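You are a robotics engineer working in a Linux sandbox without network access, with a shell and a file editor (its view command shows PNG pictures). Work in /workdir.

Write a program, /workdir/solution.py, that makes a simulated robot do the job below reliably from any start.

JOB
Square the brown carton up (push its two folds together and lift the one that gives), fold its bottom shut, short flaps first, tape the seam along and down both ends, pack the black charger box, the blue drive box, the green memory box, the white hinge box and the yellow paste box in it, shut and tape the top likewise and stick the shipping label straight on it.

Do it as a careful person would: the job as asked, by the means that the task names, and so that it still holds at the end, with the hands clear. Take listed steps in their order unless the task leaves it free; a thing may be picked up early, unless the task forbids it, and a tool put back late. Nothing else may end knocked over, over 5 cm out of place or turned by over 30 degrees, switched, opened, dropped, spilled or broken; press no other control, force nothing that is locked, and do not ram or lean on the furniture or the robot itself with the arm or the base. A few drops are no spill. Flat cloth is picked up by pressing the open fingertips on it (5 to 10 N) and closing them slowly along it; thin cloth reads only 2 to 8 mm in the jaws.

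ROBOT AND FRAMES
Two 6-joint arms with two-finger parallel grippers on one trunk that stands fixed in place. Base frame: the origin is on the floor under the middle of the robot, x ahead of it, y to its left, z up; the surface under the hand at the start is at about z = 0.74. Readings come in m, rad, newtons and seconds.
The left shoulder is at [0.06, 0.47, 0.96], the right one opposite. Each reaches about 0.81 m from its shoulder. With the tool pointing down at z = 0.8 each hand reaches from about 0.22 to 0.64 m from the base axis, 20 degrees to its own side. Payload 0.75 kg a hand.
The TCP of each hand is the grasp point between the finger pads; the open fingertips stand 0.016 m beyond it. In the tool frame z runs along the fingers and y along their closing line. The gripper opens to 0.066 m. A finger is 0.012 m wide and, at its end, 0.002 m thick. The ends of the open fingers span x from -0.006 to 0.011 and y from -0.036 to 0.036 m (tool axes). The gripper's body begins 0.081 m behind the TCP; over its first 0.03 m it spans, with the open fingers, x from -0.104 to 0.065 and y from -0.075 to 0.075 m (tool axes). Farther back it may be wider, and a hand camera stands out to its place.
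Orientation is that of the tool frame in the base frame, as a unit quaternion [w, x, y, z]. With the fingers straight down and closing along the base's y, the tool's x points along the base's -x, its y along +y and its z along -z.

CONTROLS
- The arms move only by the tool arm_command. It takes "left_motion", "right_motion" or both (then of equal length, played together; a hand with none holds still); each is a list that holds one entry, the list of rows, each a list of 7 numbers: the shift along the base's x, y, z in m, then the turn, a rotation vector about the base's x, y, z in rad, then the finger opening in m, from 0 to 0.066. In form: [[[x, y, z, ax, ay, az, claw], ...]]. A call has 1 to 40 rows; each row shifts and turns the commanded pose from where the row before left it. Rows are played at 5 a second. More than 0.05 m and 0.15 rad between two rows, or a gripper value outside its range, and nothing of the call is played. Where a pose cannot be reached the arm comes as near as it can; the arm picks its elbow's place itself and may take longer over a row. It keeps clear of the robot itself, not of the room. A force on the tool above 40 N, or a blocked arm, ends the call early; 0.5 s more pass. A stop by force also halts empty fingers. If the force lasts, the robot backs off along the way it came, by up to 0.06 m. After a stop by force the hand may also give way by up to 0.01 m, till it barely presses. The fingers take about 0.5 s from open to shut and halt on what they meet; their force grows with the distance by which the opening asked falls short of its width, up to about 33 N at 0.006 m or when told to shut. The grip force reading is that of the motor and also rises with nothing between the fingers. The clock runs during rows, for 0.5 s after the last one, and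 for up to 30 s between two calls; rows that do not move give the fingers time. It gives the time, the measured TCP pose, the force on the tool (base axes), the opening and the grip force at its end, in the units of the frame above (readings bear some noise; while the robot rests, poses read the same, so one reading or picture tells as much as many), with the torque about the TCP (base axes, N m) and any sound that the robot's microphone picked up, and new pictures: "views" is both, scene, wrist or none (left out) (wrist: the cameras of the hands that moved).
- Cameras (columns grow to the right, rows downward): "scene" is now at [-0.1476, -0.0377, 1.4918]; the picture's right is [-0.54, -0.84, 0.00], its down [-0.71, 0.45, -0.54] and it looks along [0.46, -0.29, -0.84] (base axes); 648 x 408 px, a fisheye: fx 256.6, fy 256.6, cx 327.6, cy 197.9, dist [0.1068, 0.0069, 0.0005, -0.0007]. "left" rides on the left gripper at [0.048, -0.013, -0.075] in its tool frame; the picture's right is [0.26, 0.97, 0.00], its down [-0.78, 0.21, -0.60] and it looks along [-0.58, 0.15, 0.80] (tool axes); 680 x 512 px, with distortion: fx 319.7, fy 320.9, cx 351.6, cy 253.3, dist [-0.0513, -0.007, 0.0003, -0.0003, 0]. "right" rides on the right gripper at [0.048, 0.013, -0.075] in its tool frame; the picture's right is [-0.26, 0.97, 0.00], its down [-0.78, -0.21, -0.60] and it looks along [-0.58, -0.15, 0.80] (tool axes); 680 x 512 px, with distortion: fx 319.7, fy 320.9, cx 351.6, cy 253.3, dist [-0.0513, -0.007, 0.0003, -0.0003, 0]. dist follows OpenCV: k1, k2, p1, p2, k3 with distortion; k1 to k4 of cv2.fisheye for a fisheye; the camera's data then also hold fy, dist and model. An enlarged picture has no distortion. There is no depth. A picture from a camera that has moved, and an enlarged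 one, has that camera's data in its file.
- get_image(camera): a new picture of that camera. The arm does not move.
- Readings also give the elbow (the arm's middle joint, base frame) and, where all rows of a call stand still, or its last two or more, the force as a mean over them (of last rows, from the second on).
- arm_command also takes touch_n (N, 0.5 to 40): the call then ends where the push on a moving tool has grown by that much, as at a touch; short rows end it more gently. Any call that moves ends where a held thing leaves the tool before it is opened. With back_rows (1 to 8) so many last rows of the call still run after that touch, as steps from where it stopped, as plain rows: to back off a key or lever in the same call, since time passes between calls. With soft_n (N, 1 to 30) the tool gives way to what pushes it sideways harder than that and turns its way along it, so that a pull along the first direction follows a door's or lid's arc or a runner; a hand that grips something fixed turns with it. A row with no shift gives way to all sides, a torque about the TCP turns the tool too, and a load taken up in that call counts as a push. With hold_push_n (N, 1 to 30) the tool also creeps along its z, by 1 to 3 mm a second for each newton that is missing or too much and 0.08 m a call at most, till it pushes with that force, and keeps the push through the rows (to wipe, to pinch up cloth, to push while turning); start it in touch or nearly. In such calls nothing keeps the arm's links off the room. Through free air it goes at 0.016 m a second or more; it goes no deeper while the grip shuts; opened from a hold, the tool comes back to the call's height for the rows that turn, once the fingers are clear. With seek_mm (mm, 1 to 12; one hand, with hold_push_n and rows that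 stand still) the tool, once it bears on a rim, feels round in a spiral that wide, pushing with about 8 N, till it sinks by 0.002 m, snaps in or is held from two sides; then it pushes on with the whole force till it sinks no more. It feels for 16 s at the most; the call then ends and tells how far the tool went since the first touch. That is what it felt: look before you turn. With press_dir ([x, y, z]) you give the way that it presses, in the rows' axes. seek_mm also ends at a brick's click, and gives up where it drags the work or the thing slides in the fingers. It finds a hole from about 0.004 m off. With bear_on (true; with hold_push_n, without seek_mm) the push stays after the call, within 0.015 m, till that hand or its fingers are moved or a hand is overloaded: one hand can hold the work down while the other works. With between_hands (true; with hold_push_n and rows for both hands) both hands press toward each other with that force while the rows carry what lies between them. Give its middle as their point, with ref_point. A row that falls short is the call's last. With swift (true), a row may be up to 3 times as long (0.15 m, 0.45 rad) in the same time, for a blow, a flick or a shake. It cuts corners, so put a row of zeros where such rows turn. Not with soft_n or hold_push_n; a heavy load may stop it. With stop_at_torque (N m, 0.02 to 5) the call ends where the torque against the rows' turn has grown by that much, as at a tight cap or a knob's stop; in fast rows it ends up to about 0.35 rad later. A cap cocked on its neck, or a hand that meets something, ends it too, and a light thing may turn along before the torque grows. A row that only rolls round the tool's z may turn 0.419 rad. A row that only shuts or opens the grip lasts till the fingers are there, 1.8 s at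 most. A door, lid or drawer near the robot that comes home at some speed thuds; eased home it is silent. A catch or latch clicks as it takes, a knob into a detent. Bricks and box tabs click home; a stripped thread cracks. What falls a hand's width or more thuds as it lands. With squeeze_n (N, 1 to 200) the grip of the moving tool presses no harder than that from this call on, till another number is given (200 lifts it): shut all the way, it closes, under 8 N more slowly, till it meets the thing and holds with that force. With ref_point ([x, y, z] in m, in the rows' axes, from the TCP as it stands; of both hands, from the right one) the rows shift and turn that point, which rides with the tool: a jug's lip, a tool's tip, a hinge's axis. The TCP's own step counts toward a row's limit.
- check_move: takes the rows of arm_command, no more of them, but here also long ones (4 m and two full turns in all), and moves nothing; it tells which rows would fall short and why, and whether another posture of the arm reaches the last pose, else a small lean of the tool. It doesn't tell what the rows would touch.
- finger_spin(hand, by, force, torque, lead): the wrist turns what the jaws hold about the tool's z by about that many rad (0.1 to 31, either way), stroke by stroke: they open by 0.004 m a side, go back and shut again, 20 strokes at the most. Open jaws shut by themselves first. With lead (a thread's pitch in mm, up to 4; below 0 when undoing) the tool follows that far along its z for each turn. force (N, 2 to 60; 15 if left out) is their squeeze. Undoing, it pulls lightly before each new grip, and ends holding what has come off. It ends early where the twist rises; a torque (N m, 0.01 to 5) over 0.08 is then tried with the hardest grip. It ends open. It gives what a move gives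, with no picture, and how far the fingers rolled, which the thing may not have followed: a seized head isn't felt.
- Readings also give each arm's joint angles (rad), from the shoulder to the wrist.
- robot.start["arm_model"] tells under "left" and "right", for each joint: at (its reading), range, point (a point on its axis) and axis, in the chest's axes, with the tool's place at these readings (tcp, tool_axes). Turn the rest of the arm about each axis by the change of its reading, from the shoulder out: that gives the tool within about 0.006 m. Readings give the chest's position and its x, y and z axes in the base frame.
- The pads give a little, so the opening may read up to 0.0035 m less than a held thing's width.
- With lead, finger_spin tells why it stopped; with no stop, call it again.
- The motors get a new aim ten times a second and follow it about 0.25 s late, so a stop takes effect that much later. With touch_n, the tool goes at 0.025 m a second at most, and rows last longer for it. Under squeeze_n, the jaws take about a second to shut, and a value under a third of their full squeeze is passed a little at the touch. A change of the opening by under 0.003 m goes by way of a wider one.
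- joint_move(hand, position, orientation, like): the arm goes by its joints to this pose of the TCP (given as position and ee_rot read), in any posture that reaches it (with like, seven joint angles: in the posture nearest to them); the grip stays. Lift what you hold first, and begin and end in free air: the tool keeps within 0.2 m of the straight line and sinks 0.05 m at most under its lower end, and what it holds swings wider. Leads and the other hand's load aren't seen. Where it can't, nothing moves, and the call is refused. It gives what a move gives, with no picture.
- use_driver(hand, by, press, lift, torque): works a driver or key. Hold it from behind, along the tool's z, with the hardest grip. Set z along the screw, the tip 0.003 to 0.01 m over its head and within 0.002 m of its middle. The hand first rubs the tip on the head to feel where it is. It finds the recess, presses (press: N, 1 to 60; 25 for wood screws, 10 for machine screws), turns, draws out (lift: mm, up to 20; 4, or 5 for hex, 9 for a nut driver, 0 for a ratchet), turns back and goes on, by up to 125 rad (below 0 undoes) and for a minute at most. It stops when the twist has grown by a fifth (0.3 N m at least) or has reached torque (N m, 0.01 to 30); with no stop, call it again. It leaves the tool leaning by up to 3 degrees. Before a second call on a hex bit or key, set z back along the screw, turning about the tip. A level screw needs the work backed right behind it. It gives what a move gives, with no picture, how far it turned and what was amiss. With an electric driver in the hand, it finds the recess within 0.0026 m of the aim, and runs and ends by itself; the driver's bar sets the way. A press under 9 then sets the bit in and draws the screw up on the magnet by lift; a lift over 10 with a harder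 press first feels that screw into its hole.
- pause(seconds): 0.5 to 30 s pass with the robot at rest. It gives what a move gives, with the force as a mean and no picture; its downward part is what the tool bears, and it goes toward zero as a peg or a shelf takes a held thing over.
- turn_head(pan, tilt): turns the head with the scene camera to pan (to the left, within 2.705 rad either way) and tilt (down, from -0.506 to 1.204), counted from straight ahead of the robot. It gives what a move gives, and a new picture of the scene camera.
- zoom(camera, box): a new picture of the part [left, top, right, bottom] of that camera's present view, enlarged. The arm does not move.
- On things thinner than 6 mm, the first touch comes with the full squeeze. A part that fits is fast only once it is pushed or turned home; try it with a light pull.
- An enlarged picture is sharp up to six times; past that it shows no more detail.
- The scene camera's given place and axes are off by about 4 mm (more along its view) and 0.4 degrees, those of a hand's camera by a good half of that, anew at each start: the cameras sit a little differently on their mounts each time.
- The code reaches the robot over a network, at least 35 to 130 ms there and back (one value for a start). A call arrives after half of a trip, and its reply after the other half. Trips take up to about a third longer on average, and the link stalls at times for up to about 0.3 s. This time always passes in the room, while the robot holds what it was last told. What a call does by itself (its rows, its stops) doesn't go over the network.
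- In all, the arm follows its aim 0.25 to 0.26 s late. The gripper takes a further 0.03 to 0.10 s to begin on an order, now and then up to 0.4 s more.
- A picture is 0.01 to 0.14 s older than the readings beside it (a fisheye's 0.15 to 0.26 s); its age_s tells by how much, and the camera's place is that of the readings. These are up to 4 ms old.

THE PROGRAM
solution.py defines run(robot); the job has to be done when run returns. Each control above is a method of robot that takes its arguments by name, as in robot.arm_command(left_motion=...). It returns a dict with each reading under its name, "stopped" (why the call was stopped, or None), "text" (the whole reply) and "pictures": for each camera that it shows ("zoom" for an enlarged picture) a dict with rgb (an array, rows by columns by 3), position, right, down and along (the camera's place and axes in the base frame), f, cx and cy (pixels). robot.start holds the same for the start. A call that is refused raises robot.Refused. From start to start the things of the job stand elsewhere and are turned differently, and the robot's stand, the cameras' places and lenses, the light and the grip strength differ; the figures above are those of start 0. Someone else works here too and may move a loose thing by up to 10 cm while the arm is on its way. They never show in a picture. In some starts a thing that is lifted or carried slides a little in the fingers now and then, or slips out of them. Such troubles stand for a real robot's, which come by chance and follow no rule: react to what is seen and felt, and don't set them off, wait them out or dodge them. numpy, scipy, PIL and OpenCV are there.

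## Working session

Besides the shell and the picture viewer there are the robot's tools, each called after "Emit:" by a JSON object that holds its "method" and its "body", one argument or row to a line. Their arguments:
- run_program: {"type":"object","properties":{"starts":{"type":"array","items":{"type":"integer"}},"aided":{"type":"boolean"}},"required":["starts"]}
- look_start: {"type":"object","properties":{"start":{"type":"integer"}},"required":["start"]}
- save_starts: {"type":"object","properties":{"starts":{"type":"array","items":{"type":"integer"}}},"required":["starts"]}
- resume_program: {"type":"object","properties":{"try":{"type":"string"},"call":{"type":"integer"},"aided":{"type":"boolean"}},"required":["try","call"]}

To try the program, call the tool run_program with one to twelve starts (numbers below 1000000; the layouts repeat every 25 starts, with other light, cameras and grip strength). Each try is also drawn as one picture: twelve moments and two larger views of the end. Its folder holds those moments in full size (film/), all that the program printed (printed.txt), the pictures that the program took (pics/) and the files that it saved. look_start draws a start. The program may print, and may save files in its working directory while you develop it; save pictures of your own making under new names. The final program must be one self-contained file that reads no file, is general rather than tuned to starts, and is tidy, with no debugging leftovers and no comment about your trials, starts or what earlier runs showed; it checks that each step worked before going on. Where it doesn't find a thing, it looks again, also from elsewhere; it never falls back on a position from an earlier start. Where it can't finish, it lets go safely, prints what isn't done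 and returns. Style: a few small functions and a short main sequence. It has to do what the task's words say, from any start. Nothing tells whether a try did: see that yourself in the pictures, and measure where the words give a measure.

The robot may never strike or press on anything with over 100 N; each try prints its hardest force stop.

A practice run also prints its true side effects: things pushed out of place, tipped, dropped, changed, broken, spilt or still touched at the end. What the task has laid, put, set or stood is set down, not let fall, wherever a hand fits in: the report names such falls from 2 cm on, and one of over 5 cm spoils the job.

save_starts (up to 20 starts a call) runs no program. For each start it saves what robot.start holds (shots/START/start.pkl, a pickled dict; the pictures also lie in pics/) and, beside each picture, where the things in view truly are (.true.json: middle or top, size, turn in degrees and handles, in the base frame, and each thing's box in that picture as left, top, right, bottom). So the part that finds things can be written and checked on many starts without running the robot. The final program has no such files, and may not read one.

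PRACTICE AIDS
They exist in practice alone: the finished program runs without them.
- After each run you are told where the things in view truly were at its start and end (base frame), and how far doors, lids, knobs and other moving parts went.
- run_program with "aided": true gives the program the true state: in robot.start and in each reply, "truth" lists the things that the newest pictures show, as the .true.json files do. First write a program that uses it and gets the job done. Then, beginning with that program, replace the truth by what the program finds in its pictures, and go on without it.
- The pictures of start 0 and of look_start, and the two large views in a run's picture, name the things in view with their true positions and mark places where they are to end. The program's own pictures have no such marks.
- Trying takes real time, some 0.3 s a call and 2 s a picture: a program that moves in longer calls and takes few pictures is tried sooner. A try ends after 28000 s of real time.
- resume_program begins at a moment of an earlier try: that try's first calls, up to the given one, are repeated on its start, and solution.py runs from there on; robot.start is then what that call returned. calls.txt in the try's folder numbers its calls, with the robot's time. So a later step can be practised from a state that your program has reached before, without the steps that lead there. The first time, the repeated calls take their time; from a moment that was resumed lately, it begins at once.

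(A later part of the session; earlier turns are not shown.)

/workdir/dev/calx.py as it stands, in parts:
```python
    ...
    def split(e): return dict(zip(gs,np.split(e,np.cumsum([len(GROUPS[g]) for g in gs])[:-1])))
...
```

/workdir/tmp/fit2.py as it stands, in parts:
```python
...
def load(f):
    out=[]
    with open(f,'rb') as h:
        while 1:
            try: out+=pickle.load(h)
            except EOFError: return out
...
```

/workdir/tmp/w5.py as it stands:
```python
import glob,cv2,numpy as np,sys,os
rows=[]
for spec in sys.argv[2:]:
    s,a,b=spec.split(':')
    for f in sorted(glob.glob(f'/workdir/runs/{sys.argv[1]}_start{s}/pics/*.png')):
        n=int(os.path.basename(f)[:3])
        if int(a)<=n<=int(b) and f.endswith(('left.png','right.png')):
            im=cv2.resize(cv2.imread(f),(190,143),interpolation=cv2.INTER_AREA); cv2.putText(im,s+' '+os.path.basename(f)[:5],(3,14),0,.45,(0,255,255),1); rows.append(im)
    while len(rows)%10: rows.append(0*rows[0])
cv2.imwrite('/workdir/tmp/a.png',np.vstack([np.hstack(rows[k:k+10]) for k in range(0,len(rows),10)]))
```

```bash
cd /workdir && cat src/20_robot.py
```

```text
# ---------------------------------------------------------------- arms and cameras

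JOINTS = [0, 1, 3, 4, 5, 6]
UPPER_ARM, FOREARM, HAND = np.array([0.0595, 0, 0.3]), 0.3, 0.2
LINK_MASSES = (0.8, 0.6, 0.9)
# Spread of an arm's errors: joint offsets, sag of shoulder and elbow, its mount, two links' lengths, the camera's seat.
ARM_ERRORS = np.r_[np.array([1, 0.5, 0.5, 3, 3, 3, 0.08, 0.08, 0.25]) * DEG, 0.01, 0.003, 0.003, 0.25 * DEG, 0.25 * DEG,
                   0.0007, 0.0007, [0.0025] * 3, [0.25 * DEG] * 3]
AS_READ = 0 * ARM_ERRORS
HEAD_ERRORS = np.r_[0.003, 0.003, 0.005, [0.35 * DEG] * 3]
# How far a joint gives per N m, and how far friction holds it back, idle and per N m.
GIVE = np.array([14.5, 3.0, 2.7, 11.0, 8.0, 25.0]) / 1000
DRAG = np.array([[4.2, 2.0, 5.8, 1.8, 1.2, 4.5], [0.0, 1.5, 0.6, 0.0, 0.0, 0.0]]) / 1000
# Points on the gripper's rail, its two cameras, its motor and one finger, in the tool frame.
GRIPPER = np.vstack([lattice([-0.033, -0.077, -0.098], [0.028, 0.077, -0.078], (3, 7, 2)),
                     lattice([0.042, -0.024, -0.094], [0.063, 0.024, -0.074], (2, 3, 2)),
                     [[x, y, z] for y in (-0.027, 0, 0.027) for x, z in
                      ((-0.108, -0.097), (-0.117, -0.119), (-0.075, -0.139), (-0.07, -0.112), (-0.042, -0.132))],
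                     lattice([-0.028, -0.03, -0.19], [0.028, 0.03, -0.135], (2, 3, 3))])
FINGER = np.vstack([lattice([-w, 0, z], [w, t, z], (2, 2, 1)) for w, t, z in
                    ((0.006, 0.002, TIP), (0.011, 0.007, 0), (0.017, 0.013, -0.02), (0.022, 0.017, -0.034), (0.027, 0.021, -0.048),
                     (0.03, 0.024, -0.063))])

FINGER_SHADE = np.vstack([FINGER[:-4] + [0.004, -0.002, 0.001], FINGER[:-4] * 1.2, block([0, 0.013, -0.062], [0.032, 0.017, 0])])
GRAIN = 0.0015
TABLE_GRID = np.stack(np.meshgrid(np.arange(0.19, 0.95, GRAIN), np.arange(-0.85, 0.75, GRAIN), TABLE, indexing="ij"), -1)[:, :, 0]

Aim = collections.namedtuple("Aim", "pose opening push", defaults=(None, None, None))
Sweep = collections.namedtuple("Sweep", "score points")


class Plan(collections.namedtuple("Plan", "score arm choice run postures opening")):
    """A run of one arm; its score is 1 with ample room and below 0 if it cannot be done."""

    @property
    def points(self):
        return np.vstack(self.arm.outline(self.postures, self.opening))


class Arm:
    """One arm's kinematics, its calibration and what it was last told."""

    def __init__(self, name, start):
        model = start["arm_model"][name]
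        self.name = name
        self.side = 1 if name == "left" else -1
        self.limits = np.array(model["range"])[JOINTS].T
        self.shoulder = np.array(model["point"][1]) + start["chest position"]
        self.errors = AS_READ
        self.read(start)
        self.seat = inverse(self.reading) @ View(start["pictures"][name]).told
        self.carry()
        self.opening, self.push = OPEN, np.zeros(3)
        self.command, self.goal, self.plan, self.trend = self.reading, self.pose, self.joints, np.zeros(6)

    def read(self, reply):
        w, x, y, z = reply[self.name + "_ee_rot"]
        self.reading = pose(reply[self.name + "_position"], Rotation.from_quat([x, y, z, w]).as_matrix())
        self.joints = self.solve(self.reading, np.array(reply[self.name + "_joint angles"])[JOINTS])[0]
        self.width = reply[self.name + "_width"]
        self.force = np.array(reply[self.name + "_force"])

    def carry(self, points=np.zeros((0, 3)), up=0 * Z, weight=0.0, middle=0 * Z, contact=TIP * Z):
        """Note what the hand holds, in the tool frame: its outline, its upper side, its weight and where it bears on the work."""
        self.carried, self.up, self.load, self.contact = points, up, (weight, middle), contact

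    @property
    def holds(self):
        """Whether the fingers are held apart by a load."""
        return len(self.carried) > 0 and self.width > self.opening + 0.003

    def build(self, errors):
        """The shoulder's frame, the upper arm and the forearm's length."""
        return pose(self.shoulder + errors[9:12], turn([*errors[12:14], 0])), UPPER_ARM + errors[14] * Z, FOREARM + errors[15]

    def chain(self, joints, errors=AS_READ):
        """Tool pose, and each joint's point and axis, at these angles."""
        roll = -self.side * Z
        own_axes = np.array([roll, Y, Y, roll, Y, roll])
        turns = turn(own_axes * joints[..., None])
        mount, upper_arm, forearm = self.build(errors)
        rotation, point, points, axes = mount[:3, :3], mount[:3, 3] + 0 * joints[..., :3], [], []
        for k, link in enumerate((0 * Z, upper_arm, forearm * Z, 0 * Z, 0 * Z, HAND * Z)):
            rotation = rotation @ turns[..., k, :, :]
            points.append(point)
            axes.append(rotation @ own_axes[k])
            point = point + rotation @ link
        return pose(point, rotation), np.stack(points, -2), np.stack(axes, -2)

    def solve(self, target, near, errors=AS_READ):
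        """The joint angles for a tool pose that are nearest to the given ones, and how much reach is to spare."""
        mount, upper_arm, forearm = self.build(errors)
        target = inverse(mount) @ target
        wrist = place(target, -HAND * Z)
        reach, swing = np.linalg.norm(wrist, axis=-1), bearing(wrist)
        upper, offset = np.linalg.norm(upper_arm), np.arctan2(upper_arm[0], upper_arm[2])
        bend = np.arccos(np.clip((reach ** 2 - upper ** 2 - forearm ** 2) / (2 * upper * forearm), -1, 1))
        lean = np.arccos(wrist[..., 2] / reach) - np.arctan2(forearm * np.sin(bend), upper + forearm * np.cos(bend))
        rest = turn(-Y * (lean + bend)[..., None]) @ turn(-Z * swing[..., None]) @ target[..., :3, :3]
        joints = np.stack([-self.side * swing, lean - offset, bend + offset, -self.side * bearing(rest[..., 2]),
                           np.arccos(np.clip(rest[..., 2, 2], -1, 1)),
                           -self.side * np.arctan2(rest[..., 2, 1], -rest[..., 2, 0])], -1)
        one, other = wrap(joints - near), wrap(flipped(joints) - near)
        return near + np.where((one ** 2 - other ** 2).sum(-1, keepdims=True) < 0, one, other), upper + forearm - reach

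    def outreach(self, joints):
        """How far the wrist stands ahead of the shoulder's upright axis."""
        return (self.chain(joints * [0, 1, 1, 0, 0, 0])[1][..., 3, :] - self.shoulder)[..., 0]

    def weight(self, joints):
        """The torque of the arm's own weight on each joint."""
        tool, points, axes = self.chain(joints)
        centres = [points[..., 1:3, :].mean(-2), points[..., 2:4, :].mean(-2), place(tool, -0.11 * Z)]
        return sum(-9.81 * mass * np.cross(axes, centre[..., None, :] - points)[..., 2] * (np.arange(6) <= last)
                   for mass, centre, last in zip(LINK_MASSES, centres, (1, 2, 5)))

    def twist(self, joints, errors):
        """How far each joint truly stands from its reading."""
        sag = (self.weight(joints) - [0, 6, 3, 0, 0, 0]) * [0, errors[6], errors[7], 0, 0, 0]
        return errors[:6] + sag + joints * [0, errors[8], 0, 0, 0, 0]

    def true_pose(self, joints, errors=None):
        errors = self.errors if errors is None else errors
        return self.chain(joints + self.twist(joints, errors), errors)[0]

    @property
    def pose(self):
        return self.true_pose(self.joints)

    def faces(self, point):
        """Whether the hand's camera is near a point and turned to it."""
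        local = place(inverse(self.pose @ self.seat), point)
        return np.linalg.norm(local) < min(0.45, local[2] / np.cos(42 * DEG))

    def camera_pose(self, view, errors):
        return self.true_pose(view.joints, errors) @ view.seat @ pose(errors[16:19], turn(errors[19:]))

    def posture(self, target, near):
        """The joint readings with which the tool truly is at the target, and how much reach is to spare."""
        actual, spare = self.solve(target, near + self.errors[:6], self.errors)
        return actual - self.twist(actual - self.errors[:6], self.errors), spare

    def follow(self, runs, onward):
        """The postures along runs of poses, for each way to begin them, and each one's least margin in rad."""
        first = wrap(self.posture(runs[:, 0], self.plan)[0])
        postures, margin = [first[None] if onward else np.array([first, wrap(flipped(first))])], np.inf
        for targets in runs.swapaxes(0, 1):
            joints, spare = self.posture(targets, postures[-1])
            inside = np.minimum(joints - self.limits[0], self.limits[1] - joints).min(-1)
            steady = 0.8 - np.abs(joints - postures[-1]).max(-1)
            bent = joints[..., 4] * np.sign(postures[0][..., 4]) - 0.1
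            margin = np.minimum(margin, np.min([inside, 15 * spare - 0.05 + 0 * inside, steady, bent], axis=0))
            postures.append(joints)
        return np.stack(postures[1:], -2), margin

    def outline(self, joints, opening):
        """Points along the links, on the gripper's body, and on the fingers and their load."""
        tool, points, _ = self.chain(joints + self.errors[:6], self.errors)
        links = np.concatenate([np.linspace(points[..., 1, :], points[..., 2, :], 6, axis=-2)[..., 2:, :],
                                np.linspace(points[..., 2, :], points[..., 3, :], 9, axis=-2)[..., 1:, :]], -2)
        finger = FINGER + opening / 2 * Y
        ends = place(tool, np.vstack([finger, finger * [1, -1, 1], self.carried]))
        return links.reshape(-1, 3), place(tool, GRIPPER).reshape(-1, 3), ends.reshape(-1, 3)

    def shades(self):
        """Sets of points that span what the fingers, their load, the gripper's body and the links hide."""
        links, body, _ = self.outline(self.joints, self.width)
        fingers = [place(self.pose, (FINGER_SHADE + self.width / 2 * Y) * [1, side, 1]) for side in (1, -1)]
        return fingers + [place(self.pose, np.vstack([self.carried, TIP * Z])), body] + [block(link, 0.035) for link in links]

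    def row(self, aim):
        """The next row toward an aim, allowing for calibration, sag, friction and the wanted push."""
        joints, _ = self.posture(aim.pose, self.plan)
        self.trend = np.clip(self.trend + (joints - self.plan) / 0.002, -1, 1)
        tool, points, axes = self.chain(joints)
        torque = self.weight(joints)
        for force, point in ((-self.load[0] * Z, self.load[1]), (-aim.push, self.contact)):
            torque += (axes * np.cross(place(tool, point) - points, force)).sum(1)
        lead = self.trend * (DRAG[0] + DRAG[1] * np.abs(torque)) - GIVE * torque
        step = gap(self.command, self.chain(joints + lead)[0])
        step /= max(1, np.linalg.norm(step[:3]) / 0.049, np.linalg.norm(step[3:]) / 0.148)
        self.command, self.plan = nudged(self.command, step), joints
        self.goal, self.opening, self.push = aim
        return np.r_[step, np.clip(aim.opening, 0, OPEN)].tolist()

    def hop(self, joints):
        """The order that sends the arm to a posture by its joints; the robot's commanded pose is then the one kept here."""
        self.command, self.plan, self.trend = self.chain(joints)[0], joints, np.zeros(6)
        self.row(Aim(self.true_pose(joints), self.opening, np.zeros(3)))
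        x, y, z, w = Rotation.from_matrix(self.command[:3, :3]).as_quat()
        return dict(hand=self.name, position=self.command[:3, 3].tolist(), orientation=[w, x, y, z],
                    like=np.insert(joints, 2, 0).tolist())


def flipped(joints):
    """The other posture of the wrist that gives the same tool pose."""
    return joints * [1, 1, 1, 1, -1, 1] + [0, 0, 0, np.pi, 0, np.pi]


def as_aim(target):
    return target if isinstance(target, Aim) else Aim(target)


def densified(runs):
    """Runs of poses with so many put between that no step is long."""
    steps = gap(runs[:, :-1], runs[:, 1:])
    lengths = np.maximum(np.linalg.norm(steps[..., :3], axis=-1) / 0.04, np.linalg.norm(steps[..., 3:], axis=-1) / 0.2)
    between = [nudged(runs[:, k], steps[:, k] * share) for k, length in enumerate(lengths.max(0))
               for share in np.linspace(0, 1, int(length) + 2)[1:]]
    return np.stack([runs[:, 0]] + between, 1)


def thinned(aims, begin):
    """Those of a path's aims that lie about a row apart."""
    kept = []
    for aim, following in zip(aims, aims[1:]):
        step = gap(kept[-1].pose if kept else begin, following.pose)
        if np.linalg.norm(step[:3]) > 0.048 or np.linalg.norm(step[3:]) > 0.144:
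            kept.append(aim)
    return kept + aims[-1:]


def displaced(plan, change):
    """The plan with its run moved along with the thing that it works on."""
    return plan._replace(run=[aim._replace(pose=change @ aim.pose) for aim in plan.run])


def sound(plans, enough=0.12):
    return all(plan.score > enough for plan in plans)


def best_option(options, plans_for, patience=150):
    """The option whose worst plan is best, after that plan's score. The longer the search, the less is enough."""
    best, effort = (0, None), 0
    for option in options:
        worst = np.inf
        for plan in plans_for(option):
            worst, effort = min(worst, plan.score), effort + isinstance(plan, Plan)
            if worst <= best[0]:
                break
        best = max(best, (worst, option), key=lambda entry: entry[0])
        if best[0] > 0.3 * (1 - effort / patience):
            break
    return best


class Rig:
    """The robot, moved and read in true coordinates, and the solids that it knows of."""

    def __init__(self, robot):
        self.robot = robot
        self.left, self.right = (Arm(name, robot.start) for name in HANDS)
        self.arms = (self.left, self.right)
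        self.head_errors = np.zeros(6)
        self.balance = collections.defaultdict(float)
        self.heard, self.chance = "", np.random.default_rng(0)
        self.entered, self.spurned = [], []
        self.world = {"table": Solid(pose([0.6, 0, TABLE - 0.05]), [0.5, 1.5, 0.05]),
                      "trunk": Solid(pose([-0.1, 0, 0.6]), [0.275, 0.65, 0.24]),
                      "mast": Solid(pose([-0.25, 0, 1.2]), [0.12, 0.12, 0.5])}

    def other(self, arm):
        return self.right if arm is self.left else self.left

    def call(self, control, **arguments):
        try:
            reply = getattr(self.robot, control)(**arguments)
        except self.robot.Refused as refusal:
            raise Refused(f"the robot refused a call ({refusal})") from None
        self.heard += "".join(line for line in reply["text"].splitlines() if line.startswith("heard"))
        if "left_position" in reply:
            for arm in self.arms:
                arm.read(reply)
        return reply

    def move(self, paths, speed=0.2, spin=0.6, rest=1, gently=False, **options):
        """Play {arm: [pose or Aim, ...]} together; gently, each stage ends at a creep."""
        tracks = {arm: [Aim(arm.goal, arm.opening, arm.push)] for arm in paths}
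        for stage in zip(*paths.values()):
            begins = [track[-1] for track in tracks.values()]
            ends = [Aim(*(old if new is None else new for old, new in zip(begin, as_aim(end)))) for begin, end in zip(begins, stage)]
            gaps = [gap(begin.pose, end.pose) for begin, end in zip(begins, ends)]
            seconds = max(max(np.linalg.norm(g[:3]) / speed, np.linalg.norm(g[3:]) / spin,
                              np.linalg.norm(end.push - begin.push) / 15) for g, begin, end in zip(gaps, begins, ends))
            count = max(1, int(np.ceil(5 * seconds - 0.05)))
            shares = np.arange(1, count + 1) / count
            if gently:
                creep = 1 - np.array([0.01, 0.006, 0.0035, 0.0015, 0]) / max(0.012, *(np.linalg.norm(g[:3]) for g in gaps))
                shares = np.r_[shares[shares < creep[0]], creep]
            for track, begin, end, g in zip(tracks.values(), begins, ends, gaps):
                track += [Aim(nudged(begin.pose, g * s), *(a + (b - a) * s for a, b in zip(begin[1:], end[1:]))) for s in shares]
        tracks = {arm: track[1:] + track[-1:] * rest for arm, track in tracks.items()}
        total = len(next(iter(tracks.values())))
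        for part in np.array_split(np.arange(total), -(-total // 40)):
            motions = {arm.name + "_motion": [[arm.row(track[k]) for k in part]] for arm, track in tracks.items()}
            self.carry_out(paths, "arm_command", **motions, **options)

    def carry_out(self, arms, control, **arguments):
        """Make a move, and go on only if it has run to its end."""
        try:
            reply = self.call(control, **arguments)
            reason = reply["stopped"] or "out of reach" * ("out of reach" in reply["text"])
            if reason:
                raise (Slipped if "left the tool" in reason else Failed)(f"a move was cut short ({reason})")
        except Failed as trouble:
            for arm in arms:
                self.sync(arm)
            if not isinstance(trouble, Slipped):
                self.spurn()
            raise

    def sync(self, arm):
        """Tell the arm to stay where it is."""
        self.call("joint_move", **arm.hop(arm.joints))

    def grip(self, arm, opening, squeeze=200):
        self.move({arm: [Aim(opening=opening)]}, rest=3 if squeeze > 40 else 7, squeeze_n=squeeze)

    @contextlib.contextmanager
    def supposing(self, changes):
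        """Plan for a while as if these solids were in the world; None takes one out."""
        kept = self.world
        self.world = {name: solid for name, solid in {**kept, **changes}.items() if solid}
        try:
            yield
        finally:
            self.world = kept

    def room(self, points, ignore=()):
        """How far each point is from the nearest solid."""
        return np.min([solid.distance(points) for name, solid in self.world.items() if name not in ignore], axis=0)

    def sweep(self, points):
        """How much room the carton has where it takes up these points."""
        points = np.reshape(points, (-1, 3))
        return Sweep(self.room(points, ("table", "carton")).min() / 0.03, points)

    def clearance(self, arm, postures, opening, touch=(), beside=None):
        """How far the arm keeps from the other arm and from all solids, but for those that its fingers may touch."""
        other = self.other(arm)
        links, body, ends = arm.outline(postures, opening)
        theirs = other.outline(*((beside.postures, beside.opening) if beside else (other.plan, other.opening)))
        gaps = [self.room(links).min() - 0.04, self.room(body).min(), self.room(ends, touch).min()]
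        for points, radius in ((theirs[0], 0.045), (np.vstack(theirs[1:]), 0.008)):
            tree = spatial.cKDTree(points)
            gaps += [tree.query(mine, distance_upper_bound=0.14)[0].min() - radius - own
                     for mine, own in ((links, 0.04), (np.vstack([body, ends]), 0))]
        return min(gaps)

    def plan(self, arm, make, opening, touch=(), beside=None, onward=False, partner=None, **choices):
        """Of the runs that make gives for all choices, each listed best first, the one with the most to spare.

        Runs count less that begin like a spurned one, or between which and a partner plan the wrist must flip over."""
        ranks = list(itertools.product(*(range(len(values)) for values in choices.values())))
        picks = [{name: values[k] for (name, values), k in zip(choices.items(), rank)} for rank in ranks]
        runs = [[as_aim(target) for target in make(**pick)] for pick in picks]
        ranks, picks, runs = zip(*(each for each in zip(ranks, picks, runs) if each[2]))
        poses = np.array([[arm.goal] * onward + [aim.pose for aim in run if aim.pose is not None] for run in runs])
        postures, margins = arm.follow(densified(poses), onward)
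        first = postures[:, :, 0]
        cost = 0.05 * np.array([sum(rank) for rank in ranks]) + 0.04 * np.abs(first - arm.plan).max(-1)
        cost += sum(np.abs(first - plan.postures[0]).max(-1) < 0.12 for plan in self.spurned if plan.arm is arm)
        cost += first[..., 4] * partner.postures[0, 4] < 0 if partner else 0
        merit = lambda spare, cost: np.where(spare < 0, spare - cost / 100, np.minimum(spare, 1) / (1 + cost))
        hopes, best = merit(margins / 0.25, cost), Plan(-np.inf, *[None] * 5)
        for wrist, k in zip(*np.unravel_index(np.argsort(-hopes, axis=None), hopes.shape)):
            if hopes[wrist, k] <= best.score or hopes[wrist, k] < 0 and best.arm:
                break
            spare = min(margins[wrist, k] / 0.25, self.clearance(arm, postures[wrist, k], opening, touch, beside) / 0.025)
            if merit(spare, cost[wrist, k]) > best.score:
                best = Plan(float(merit(spare, cost[wrist, k])), arm, picks[k], runs[k], postures[wrist, k], opening)
        note("plan", make.__qualname__, arm.name, best.score, best.choice)
        return best

    def spurn(self):
        """Note that the plans last entered have not worked."""
        self.spurned += self.entered

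    def find_way(self, arm, goal, opening, direct=True):
        """Postures that lead to the goal clear of everything, by way of one or two others if need be, and overturn no load."""
        chance, best = self.chance, (-np.inf, None)
        clear = lambda postures: min(self.clearance(arm, np.array(postures), max(opening, arm.opening)),
                                     arm.outreach(np.array(postures)).min() - 0.06)
        upright = lambda postures: (arm.true_pose(np.array(postures))[:, 2, :3] @ arm.up).min()
        wanted, lowest = min(0.025, clear([arm.plan, goal]) - 0.003), min(0.65, upright([arm.plan, goal])) - 0.15
        for trial in range(0 if direct else 30, 400):
            shares = np.sort(chance.random(0 if trial == 0 else 1 + trial % 2))
            spread = min(1, 0.15 + trial / 100) * np.array([0.5, 0.4, 0.4, 0.6, 0.5, 0.5])
            stops = [np.clip(arm.plan + (goal - arm.plan) * share + spread * (chance.normal(size=6) - [0, 1, 0, 0, 0, 0]),
                             arm.limits[0] + [0.1, 0.1, 0.6, 0.1, 0.1, 0.1], arm.limits[1] - 0.1) for share in shares]
            if stops and (upright(stops) < lowest or clear(stops) < 0.03):
                continue
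            way = np.vstack([np.linspace(a, b, 2 + int(np.abs(b - a).max() / 0.08))[1:]
                             for a, b in zip([arm.plan] + stops, stops + [goal])])
            best = max(best, (clear(way) - 0.05 * max(0, lowest - upright(way)), way), key=lambda entry: entry[0])
            if best[0] >= wanted:
                break
        note("way", arm.name, trial, best[0], wanted)
        if best[0] < wanted - 0.015:
            raise Failed(f"the {arm.name} arm finds no clear way")
        return best[1]

    def travel(self, arm, goal, opening):
        """Bring the arm through free air to a posture, by another way if the robot will not take the first."""
        for direct in (True, False, False):
            with contextlib.suppress(Refused):
                return self.take_way(arm, self.find_way(arm, goal, opening, direct), opening)
        raise Failed(f"the {arm.name} arm is refused every way")

    def take_way(self, arm, way, opening):
        """Rows of poses cannot take the arm through a straight wrist."""
        straight = np.abs(way[:, 4]) < 0.2
        straight[1:] |= straight[:-1]
        straight[0] = False
        for part in np.split(np.arange(len(way)), np.flatnonzero(np.diff(straight)) + 1):
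            if straight[part[0]]:
                for joints in way[part[::-6][::-1]]:
                    self.carry_out([arm], "joint_move", **arm.hop(joints))
            else:
                aims = [Aim(target, opening) for target in arm.true_pose(way[part])]
                self.move({arm: thinned(aims, arm.goal)}, speed=0.24, spin=0.72, rest=2)

    def enter(self, *plans):
        """Bring the arms to where their plans begin."""
        self.entered = plans
        for plan in plans:
            if plan.score < 0:
                raise Failed(f"the {plan.arm.name} arm cannot get at its work")
        for plan in plans:
            opening = plan.arm.opening if len(plan.arm.carried) else plan.opening
            if np.abs(plan.postures[0] - plan.arm.plan).max() > 0.002 or opening != plan.arm.opening:
                self.travel(plan.arm, plan.postures[0], opening)

    def play(self, plans, part, **options):
        """Play a slice of the plans' runs together."""
        self.move({plan.arm: plan.run[part] for plan in plans}, **options)

    def look(self, arm):
        """A picture of a hand's camera, at its true pose."""
        view = View(self.call("get_image", camera=arm.name)["pictures"][arm.name])
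        view.arm, view.joints, view.seat = arm, arm.joints, inverse(arm.reading) @ view.told
        view.pose, view.balance = arm.camera_pose(view, arm.errors), self.balance[arm.name]
        view.blind = arm.shades()[:3] + [points for points in self.other(arm).shades() if view.shows(points, -300).all()]
        return view

    def turn_head(self, pan, tilt):
        self.overview = View(self.call("turn_head", pan=pan, tilt=tilt)["pictures"]["scene"])
        return self.overview

    def survey(self, points):
        """An enlarged picture of the head's camera that holds these points, at its true pose."""
        pixels = self.overview.pixels(points).reshape(-1, 2)
        middle, half = (pixels.max(0) + pixels.min(0)) / 2, np.ptp(pixels, axis=0).max() / 2
        size = np.array(self.overview.rgb.shape[1::-1])
        box = np.r_[np.maximum(middle - half, 0), np.minimum(middle + half, size)]
        view = View(self.call("zoom", camera="scene", box=[int(v) for v in box])["pictures"]["zoom"])
        view.arm = None
        view.pose, view.balance = view.told @ pose(self.head_errors[:3], turn(self.head_errors[3:])), self.balance["head"]
        view.blind = [block([0.14, 0, 0.82], [0.034, 0.61, 0.016])] + self.left.shades() + self.right.shades()
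        return view

    def panorama(self):
        """The whole table as the head would see it if it looked straight down."""
        tiles = [self.survey(block([x, y, TABLE], [0.19, 0.21, 0])) for x in (0.76, 0.4) for y in (-0.65, 0.55, -0.25, 0.15)]
        eye, focal = tiles[0].eye, (tiles[0].eye[2] - TABLE) / GRAIN
        view = View(dict(rgb=np.zeros(TABLE_GRID.shape, np.uint8), f=focal, position=eye, right=Y, down=X, along=-Z,
                         **dict(zip(("cy", "cx"), (eye - TABLE_GRID[0, 0]) / GRAIN))))
        for tile in tiles:
            shown = tile.shows(TABLE_GRID)
            view.rgb[shown] = tile.sample(TABLE_GRID)[shown]
        view.arm, view.balance, view.blind = None, tile.balance, tile.blind
        return view
```

```bash
cd /workdir && cat > tmp/w6.py <<'E'
import glob,cv2,numpy as np,sys,os,json
# tail length on the left wall by a homography of the wall's four corners
f=sorted(glob.glob('/workdir/runs/080_start77720/pics/*_zoom.png'))[-1]
im=cv2.imread(f); print(im.shape)
H,W=im.shape[:2]
c=im[int(.3*H):,:int(.45*W)]
c=cv2.resize(c,None,fx=1.5,fy=1.5,interpolation=cv2.INTER_CUBIC); c=np.clip(255*(c/190.)**.8,0,255).astype(np.uint8)
cv2.imwrite('tmp/b1.png',c); print(json.load(open(f[:-4]+'.json')))
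E
python3 tmp/w6.py; python3 tmp/w5.py 080 33308:300:470 20906:300:430
```

```text
(648, 648, 3)
{'position': [-0.1284, -0.0079, 1.5029], 'right': [-0.1006, -0.9949, 0.0], 'down': [-0.7477, 0.0756, -0.6597], 'along': [0.6564, -0.0663, -0.7515], 'f': 1735.0, 'cx': -7.5, 'cy': 180.5, 'age_s': 0.239}
```

View /workdir/tmp/b1.png

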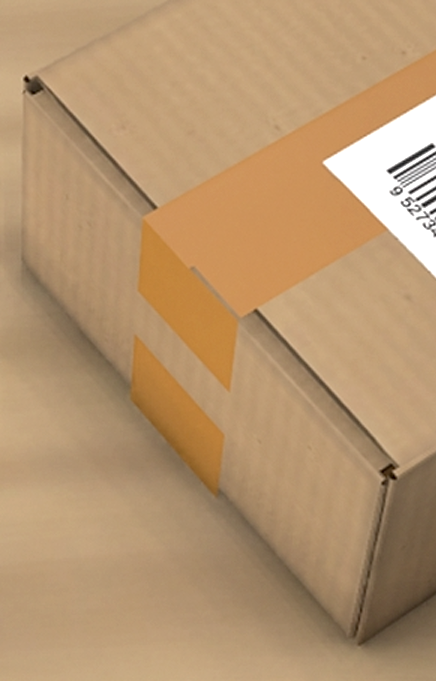

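View /workdir/tmp/a.png

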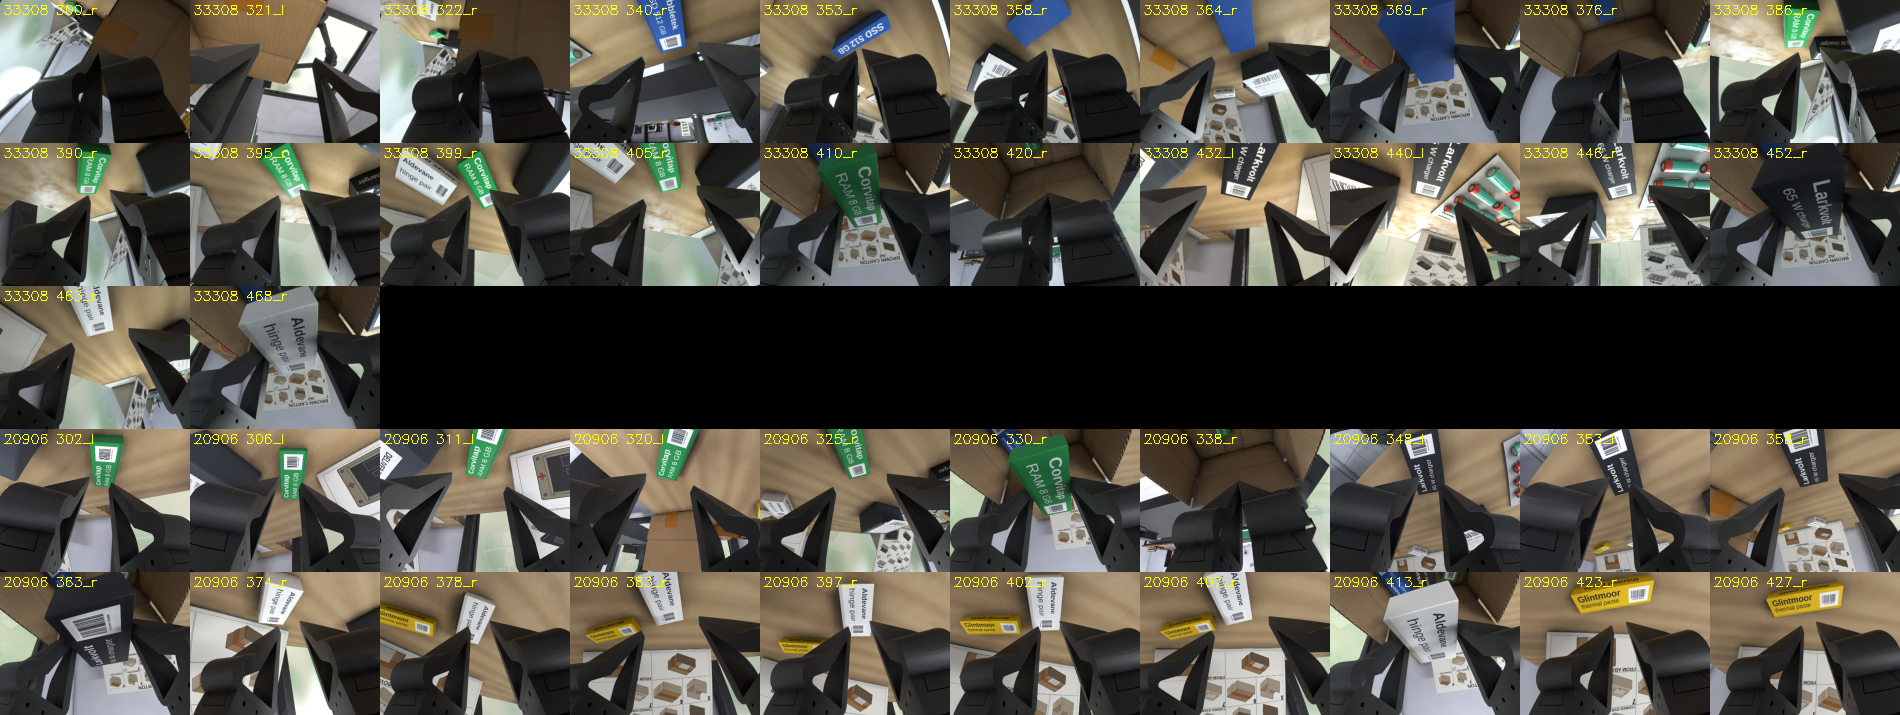

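```bash
cd /workdir; cat > tmp/w7.py <<'E'
import glob,cv2,numpy as np,sys
ims=[]
for pat in sys.argv[1:]:
  for d in sorted(glob.glob('/workdir/runs/'+pat)):
    f=sorted(glob.glob(d+'/pics/*_zoom.png'))[-1]
    im=cv2.imread(f); H,W=im.shape[:2]; im=cv2.resize(im[int(.4*H):int(.9*H),int(.03*W):int(.4*W)],(160,216),interpolation=cv2.INTER_AREA)
    im=np.clip(255*(im/190.)**.8,0,255).astype(np.uint8); cv2.putText(im,d.split('_start')[1],(3,16),0,.5,(0,0,0),2); ims.append(im)
while len(ims)%12: ims.append(0*ims[0])
cv2.imwrite('/workdir/tmp/a.png',np.vstack([np.hstack(ims[k:k+12]) for k in range(0,len(ims),12)]))
E
python3 tmp/w7.py '078*' '079*' '080*'; ls dev; cat dev/batch.py; ls runs/078_start114 | tr '\n' ' '; grep -n "def restore" -A40 dev/*.py | head -120
```

```text
__pycache__
batch.py
both.sh
build.py
calib_start.py
calx.py
core.py
data.py
dry.py
dv.py
e.py
ed.py
err19.npy
exp1.py
extra_truth.json
final.py
fiterr.py
harness.py
kin.py
last.sh
lg.sh
lib0.py
lint.py
maps.py
mont.py
newerr.pkl
pickposes.py
sfm.py
sim.py
sv.py
truthsense.py
def main(robot):
    rig=Rig(robot); rig.calls=0; calibrate(rig); scan(rig); rig.step=0; checkpoint(rig); job(rig)
043_see1_carton.pkl 044_see2_tape.pkl 047_see3_carton.pkl 061_see4_carton.pkl 062_step00.pkl 063_see5_carton.pkl 072_see6_carton.pkl 084_see7_carton.pkl 085_step01.pkl 086_see8_carton.pkl 091_see9_carton.pkl 095_short.pkl 099_see10_carton.pkl 101_step02.pkl 102_see11_carton.pkl 108_see12_carton.pkl 112_long.pkl 118_see13_carton.pkl 120_step03.pkl 121_see14_carton.pkl 122_see15_tape.pkl 124_see16_tape.pkl 129_see17_carton.pkl 133_see18_carton.pkl 134_see19_held.pkl 139_see20_carton.pkl 146_see21_carton.pkl 147_see22_held.pkl 157_see23_carton.pkl 158_see24_held.pkl 169_see25_carton.pkl 170_see26_held.pkl 183_see27_tape.pkl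 184_see28_carton.pkl 191_tape.pkl 192_step04.pkl 193_see29_carton.pkl 201_see30_carton.pkl 213_see31_carton.pkl 214_step05.pkl 215_see32_carton.pkl 224_see33_carton.pkl 236_see34_carton.pkl 237_step06.pkl 238_see35_carton.pkl 239_see36_blue.pkl 241_see37_blue.pkl 246_see38_blue.pkl 248_see39_carton.pkl 249_see40_blue.pkl 251_see41_blue.pkl 257_see42_carton.pkl 262_stowed.pkl 263_step07.pkl 266_see43_carton.pkl 270_step08.pkl 272_see44_carton.pkl 273_see45_green.pkl 275_see46_green.pkl 279_see47_green.pkl 281_see48_carton.pkl 282_see49_green.pkl 284_see50_green.pkl 292_see51_green.pkl 294_see52_carton.pkl 295_see53_green.pkl 297_see54_green.pkl 303_see55_carton.pkl 308_stowed.pkl 309_step09.pkl 313_see56_carton.pkl 317_step10.pkl 319_see57_carton.pkl 320_see58_black.pkl 322_see59_black.pkl 327_see60_black.pkl 329_see61_carton.pkl 330_see62_black.pkl 332_see63_black.pkl 338_see64_carton.pkl 343_stowed.pkl 344_step11.pkl 346_see65_carton.pkl 347_see66_white.pkl 349_see67_white.pkl 353_see68_white.pkl 355_see69_carton.pkl 356_see70_white.pkl 358_see71_white.pkl 364_see72_carton.pkl 369_stowed.pkl 370_step12.pkl 372_see73_carton.pkl 373_see74_yellow.pkl 375_see75_yellow.pkl 382_see76_carton.pkl 383_see77_yellow.pkl 385_see78_yellow.pkl 391_see79_carton.pkl 396_stowed.pkl 397_step13.pkl 399_see80_carton.pkl 406_see81_carton.pkl 416_see82_carton.pkl 417_step14.pkl 418_see83_carton.pkl 421_see84_carton.pkl 425_short.pkl 429_see85_carton.pkl 431_step15.pkl 432_see86_carton.pkl 439_see87_carton.pkl 443_long.pkl 450_see88_carton.pkl 452_step16.pkl 453_see89_carton.pkl 454_see90_tape.pkl 456_see91_tape.pkl 461_see92_carton.pkl 466_see93_carton.pkl 467_see94_held.pkl 472_see95_carton.pkl 479_see96_carton.pkl 480_see97_held.pkl 492_see98_carton.pkl 493_see99_held.pkl 504_see100_carton.pkl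 505_see101_held.pkl 520_see102_tape.pkl 521_see103_carton.pkl 528_tape.pkl 529_step17.pkl 530_see104_carton.pkl 532_see105_carton.pkl 533_see106_label.pkl 536_see107_label.pkl 540_see108_carton.pkl 542_see109_carton.pkl 544_label.pkl 554_see110_carton.pkl 556_step18.pkl 559_see111_carton.pkl 563_see112_carton.pkl 566_see113_carton.pkl 568_step19.pkl calls.txt ck_101.pkl ck_120.pkl ck_192.pkl ck_214.pkl ck_237.pkl ck_263.pkl ck_270.pkl ck_309.pkl ck_317.pkl ck_344.pkl ck_370.pkl ck_397.pkl ck_417.pkl ck_42.pkl ck_431.pkl ck_452.pkl ck_529.pkl ck_556.pkl ck_568.pkl ck_62.pkl ck_85.pkl film film.png log.txt pics printed.txt raw.pkl s062_step00.png s085_step01.png s095_short.png s101_step02.png s112_long.png s120_step03.png s192_step04.png s214_step05.png s237_step06.png s262_stowed.png s263_step07.png s270_step08.png s308_stowed.png s309_step09.png s317_step10.png s343_stowed.png s344_step11.png s369_stowed.png s370_step12.png s396_stowed.png s397_step13.png s417_step14.png s425_short.png s431_step15.png s443_long.png s452_step16.png s529_step17.png s544_label.png s556_step18.png s568_step19.png solution.py dev/harness.py:48:def restore(robot, run=None, call=None):
dev/harness.py-49-    """state of the earlier try whose readings match the resumed start"""
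dev/harness.py-50-    global _RIG
dev/harness.py-51-    import glob
dev/harness.py-52-    rig = thaw('/workdir/runs/%s/ck_%d.pkl' % (run, call))
dev/harness.py-53-    rig.robot = robot
dev/harness.py-54-    _RIG = rig
dev/harness.py-55-    return rig
dev/harness.py-56-def angles(rig):
dev/harness.py-57-    return {''.join(w[0] for w in k[13:].split()): t['now'] for k, t in getattr(rig, 'fresh', {}).items() if 'now' in t}
dev/harness.py-58-def snap(rig, name, points=None, arm=None):
dev/harness.py-59-    v = rig.look(arm) if arm else rig.survey(points)
dev/harness.py-60-    cv2.imwrite('s%03d_%s.png' % (rig.calls, name), v.rgb[:, :, ::-1])
dev/harness.py-61-    c = getattr(rig, 'fresh', {}).get('brown carton')
dev/harness.py-62-    note('snap', name, c and (c['centre'], c['yaw'], c['tilt'], c['size']), angles(rig))
dev/harness.py-63-    keep(name, pack_view(v))
dev/harness.py-64-    return v
dev/harness.py-65-
dev/harness.py-66-def seat(arm):
dev/harness.py-67-    s=-arm.side
dev/harness.py-68-    return pose([0.048,0.013*s,-0.075],Rotation.from_matrix(np.c_[[-0.26*s,0.97,0],[-0.78,-0.21*s,-0.6],[-0.58,-0.15*s,0.8]]).as_matrix())
dev/harness.py-69-def viewpose(arm,target,dist,axes):
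dev/harness.py-70-    """TCP pose with these axes whose camera has the target in the picture's middle-top"""
dev/harness.py-71-    c=seat(arm); d=unit(c[:3,2]-0.15*c[:3,1])
dev/harness.py-72-    return pose(np.array(target)-axes@(c[:3,3]+dist*d),axes)
dev/harness.py-73-def wz(rig,arm,name,pts,v=None):
dev/harness.py-74-    v=v or rig.look(arm); u=v.pixels(np.array(pts)).reshape(-1,2); m=(u.max(0)+u.min(0))/2; h=np.ptp(u,axis=0).max()/2
dev/harness.py-75-    z=View(rig.call('zoom',camera=arm.name,box=[int(max(0,m[0]-h)),int(max(0,m[1]-h)),int(min(680,m[0]+h)),int(min(512,m[1]+h))])['pictures']['zoom'])
dev/harness.py-76-    z.pose=v.pose@inverse(v.told)@z.told
dev/harness.py-77-    cv2.imwrite('s%03d_%s.png'%(rig.calls,name),z.rgb[:,:,::-1]); keep(name,z); return z
dev/harness.py-78-
dev/harness.py-79-HALF=np.array([0.1235,0.0935,0.05])
dev/harness.py-80-def truebox(rig):
dev/harness.py-81-    """carton frame from truth: x to the left wall, z to the top, y to the back wall"""
dev/harness.py-82-    t=rig.truth; c=np.array(t['brown carton']['centre']); f=rig.fresh
dev/harness.py-83-    for k in ('left wall','right wall','back wall'):
dev/harness.py-84-        if 'brown carton '+k in f: z=-unit(f['brown carton '+k]['axis']); break
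dev/harness.py-85-    else: z=None
dev/harness.py-86-    for k,s in (('front bottom flap',1),('back bottom flap',-1),('front top flap',-1),('back top flap',1)):
dev/harness.py-87-        if 'brown carton '+k in f: x=s*unit(f['brown carton '+k]['axis']); break
dev/harness.py-88-    else: x=None
```

View /workdir/tmp/a.png

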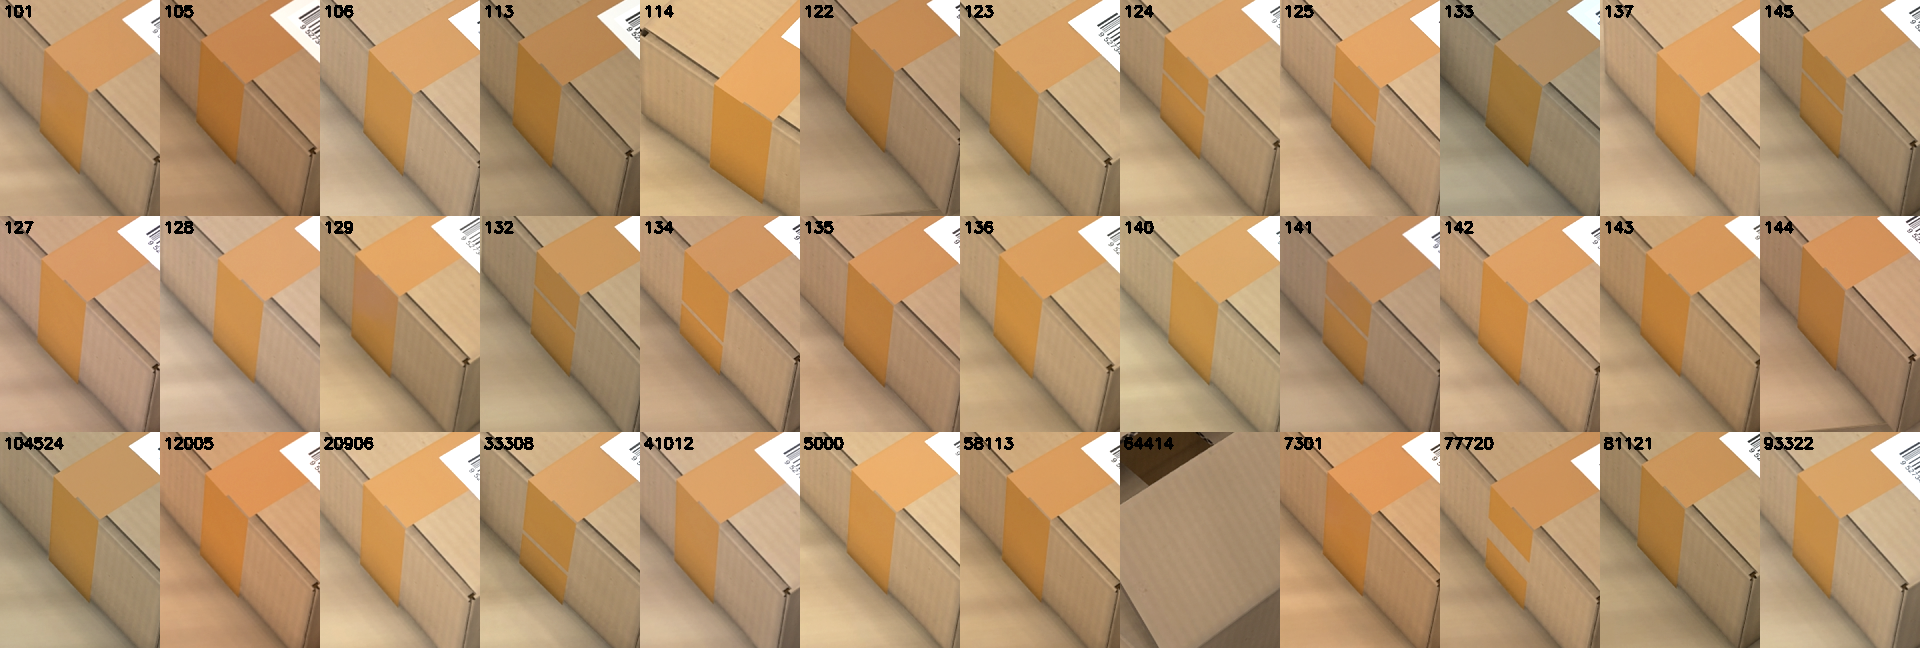

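```bash
cd /workdir && cat src/90_main.py; cat dev/truthsense.py | head -120
```

```text
# ---------------------------------------------------------------- the job

def turn_bottom_up(rig, carton):
    move_carton(rig, carton, 1, work_spots(), plan_closing)


def lay_down(rig, carton):
    move_carton(rig, carton, 2, tumbling_spots(), plan_tumble)


def stand_up(rig, carton):
    move_carton(rig, carton, 3, packing_spots(rig), plan_packing)


def slide_to_work(rig, carton):
    move_carton(rig, carton, 3, work_spots(), plan_closing)


def back_off(rig):
    """Stop pressing and lift the hands; draw the empty ones back and park them."""
    busy = [arm for arm in rig.arms if np.abs(arm.joints - PARKED).max() > 0.2]
    for arm in busy:
        rig.sync(arm)
    for arm in busy:
        if len(arm.carried):
            rig.move({arm: [shifted(arm.goal, 0.1 * Z)]}, speed=0.08)
        else:
            rig.grip(arm, min(OPEN, max(arm.width, arm.opening) + 0.012))
            rig.move({arm: [shifted(arm.goal @ pose(-0.03 * Z), 0.03 * Z)]}, speed=0.08)
    park(rig, *(arm for arm in busy if not len(arm.carried)))


def persist(rig, step, *arguments, tries=4):
    """Do a step, and after trouble back off and try it again."""
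    for left in reversed(range(tries)):
        try:
            return step(rig, *arguments)
        except Failed as trouble:
            note("TROUBLE", trouble)
            if not left:
                raise
            print(f"Trying again, as {trouble}.")
            with contextlib.suppress(Failed):
                back_off(rig)


def steps():
    """The job's steps in order: what each does, and how."""
    def shutting(side):
        return [(f"fold the {side} short flaps", fold_short_flaps), (f"fold the {side} long flaps", fold_long_flaps),
                (f"tape the {side}", tape_seam)]

    packing = [(what, functools.partial(step, name=name)) for name in BOXES for what, step in
               [(f"pack the {name}", pack_box), (f"push the {name} to its end", push_to_end)][:1 + (name in ENDS)]]
    return [("square the carton up", square_up), ("turn it bottom up", turn_bottom_up), *shutting("bottom"),
            ("lay it down", lay_down), ("stand it up", stand_up), *packing, ("slide it out", slide_to_work),
            *shutting("top"), ("stick the label on", stick_label), ("rub the label on", rub_label)]


def let_go(rig):
    """Lower what the hands still hold on to what lies under it, open them and park them."""
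    for arm in rig.arms:
        with contextlib.suppress(Failed):
            for _ in range(4 * bool(len(arm.carried))):
                rig.move({arm: [shifted(arm.goal, -rig.room(place(arm.goal, arm.carried)).min() * Z)]}, speed=0.05)
        arm.carry()
    with contextlib.suppress(Failed):
        back_off(rig)


def run(robot):
    rig, to_do = Rig(robot), steps()
    try:
        persist(rig, calibrate)
        persist(rig, scan)
        while to_do:
            persist(rig, lambda rig: to_do[0][1](rig, rig.world["carton"]))
            to_do, rig.spurned = to_do[1:], []
        print("The carton is packed, taped and labelled.")
    except Exception as trouble:
        let_go(rig)
        print(f"Stopped, as {trouble}. Not done: {', '.join(what for what, _ in to_do)}.")
def layout_truth(i):
    import json; d={}
    for c in ['scene','left','right']:
        for t in json.load(open(f'/workdir/shots/{i%25}/pics/000_{c}.true.json'))['things']: d[t['name']]=t
    return {**json.load(open('/workdir/dev/extra_truth.json'))[str(i%25)],**d}
def pack_view(v):
    d={k:x for k,x in v.__dict__.items() if k not in('rgb','tones','arm')}; d['arm']=v.arm and v.arm.name
    d['jpg']=cv2.imencode('.jpg',v.rgb,[1,97])[1]; d['mask']=cv2.imencode('.png',np.isnan(v.tones[...,0]).astype(np.uint8))[1]; return d
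def unpack_view(d,mask=True):
    v=View.__new__(View); v.__dict__.update(d); v.rgb=cv2.imdecode(d['jpg'],1)
    if mask: v.tones[cv2.imdecode(d['mask'],0)>0]=np.nan
    return v
def true_frame(rig,name,guess):
    f=getattr(rig,'fresh',{})
    if name in BOXES and name in f:
        t=f[name]; a=bearing(guess[:3,0]); return level(*t['centre'],a+wrap(t['yaw']*DEG-a,np.pi))
    if name=='tape gun' and 'red tape gun' in f: t=f['red tape gun']; return level(*t['centre'][:2],TABLE,t['yaw']*DEG)
    if name=='label feeder' and 'shipping label' in f: t=f['shipping label']; return level(*t['centre'],(t['yaw']+90)*DEG)@pose(-LABEL_SEAT)
    if name=='held gun' and 'red tape gun' in f: return truegun(rig,guess@pose(ROLLER))@pose(-ROLLER)
    if name=='carton' and 'brown carton' in f:
        c=rig.world['carton']; B,a=truebox(rig); y=unit(B[:3,0]*[1,1,0]); y*=np.sign(y@guess[:3,1]); F=level(B[0,3],B[1,3],TABLE,bearing(y)-np.pi/2)
        if c.tumbles==0: F=level(*f['brown carton']['centre'][:2],TABLE,bearing(y)-np.pi/2)
        return F
@contextlib.contextmanager
def hush():
    global note; n=note; note=lambda *a:0
    try: yield
    finally: note=n
def witness(rig,name,s,views):
    with hush():
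        try: F=true_frame(rig,name,s.frame)
        except Exception: F=None
    P=pose(ROLLER) if name=='held gun' else np.eye(4); old=rig.right.pose@inverse(rig.right.hold) if name=='held gun' else rig.world[name].frame
    fmt=lambda g:'%.0f %.0f %.0f %.1f'%(*g[:3]*1000,np.linalg.norm(g[3:])/DEG)
    note('SEE',name.split()[0],''.join(v.arm.name[0] if v.arm else 'h' for v in views),'%.2f %.2f'%s[:2],'moved',fmt(gap(old@P,s.frame@P)),'err',fmt(gap(F@P,s.frame@P)) if F is not None else '?',
         *(['lean',rig.world['carton'].lean,angles(rig)] if name=='carton' else []))
    rig.seen=getattr(rig,'seen',0)+1
    keep('see%d_%s'%(rig.seen,name.split()[0]),dict(name=name,s=s,views=[pack_view(v) for v in views],true=F,old=old,thing=rig.world.get(name) if name=='carton' else None,hold=getattr(rig.right,'hold',None)))
def probe(rig,c):
    R=rig.right; want=inverse(c.lid)@R.goal@inverse(R.hold)@pose(ROLLER); got=inverse(c.lid)@R.pose@inverse(R.hold)@pose(ROLLER)
    note('ROLL want',np.round(want[:3,3]*1000),'got',np.round(got[:3,3]*1000),'w%.1f'%(R.width*1000),'T%.2f'%(getattr(rig,'torque',Z)@c.lid[:3,0]),rig.heard.replace('heard: ',' ')[-40:])
def job(rig,first=0,last=99):
    for k,(what,step) in list(enumerate(steps()))[first:last]:
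        note('STEP',k,what); rig.step=k; rig.spurned=[]; rig.entered=[]; rig.chance=getattr(rig,'chance',None) or np.random.default_rng(0)
        persist(rig,lambda rig:step(rig,rig.world['carton']))
        c=rig.world['carton']; snap(rig,'step%02d'%k,c.corners); rig.step=k+1; checkpoint(rig)
def run(robot):
    try: main(robot); print('END')
    except Exception as e:
        note(traceback.format_exc()); print('ERR step',getattr(_RIG,'step',-1),'call',getattr(_RIG,'calls',0),str(e)[:100],[f.name for f in traceback.extract_tb(e.__traceback__)][-4:])
```

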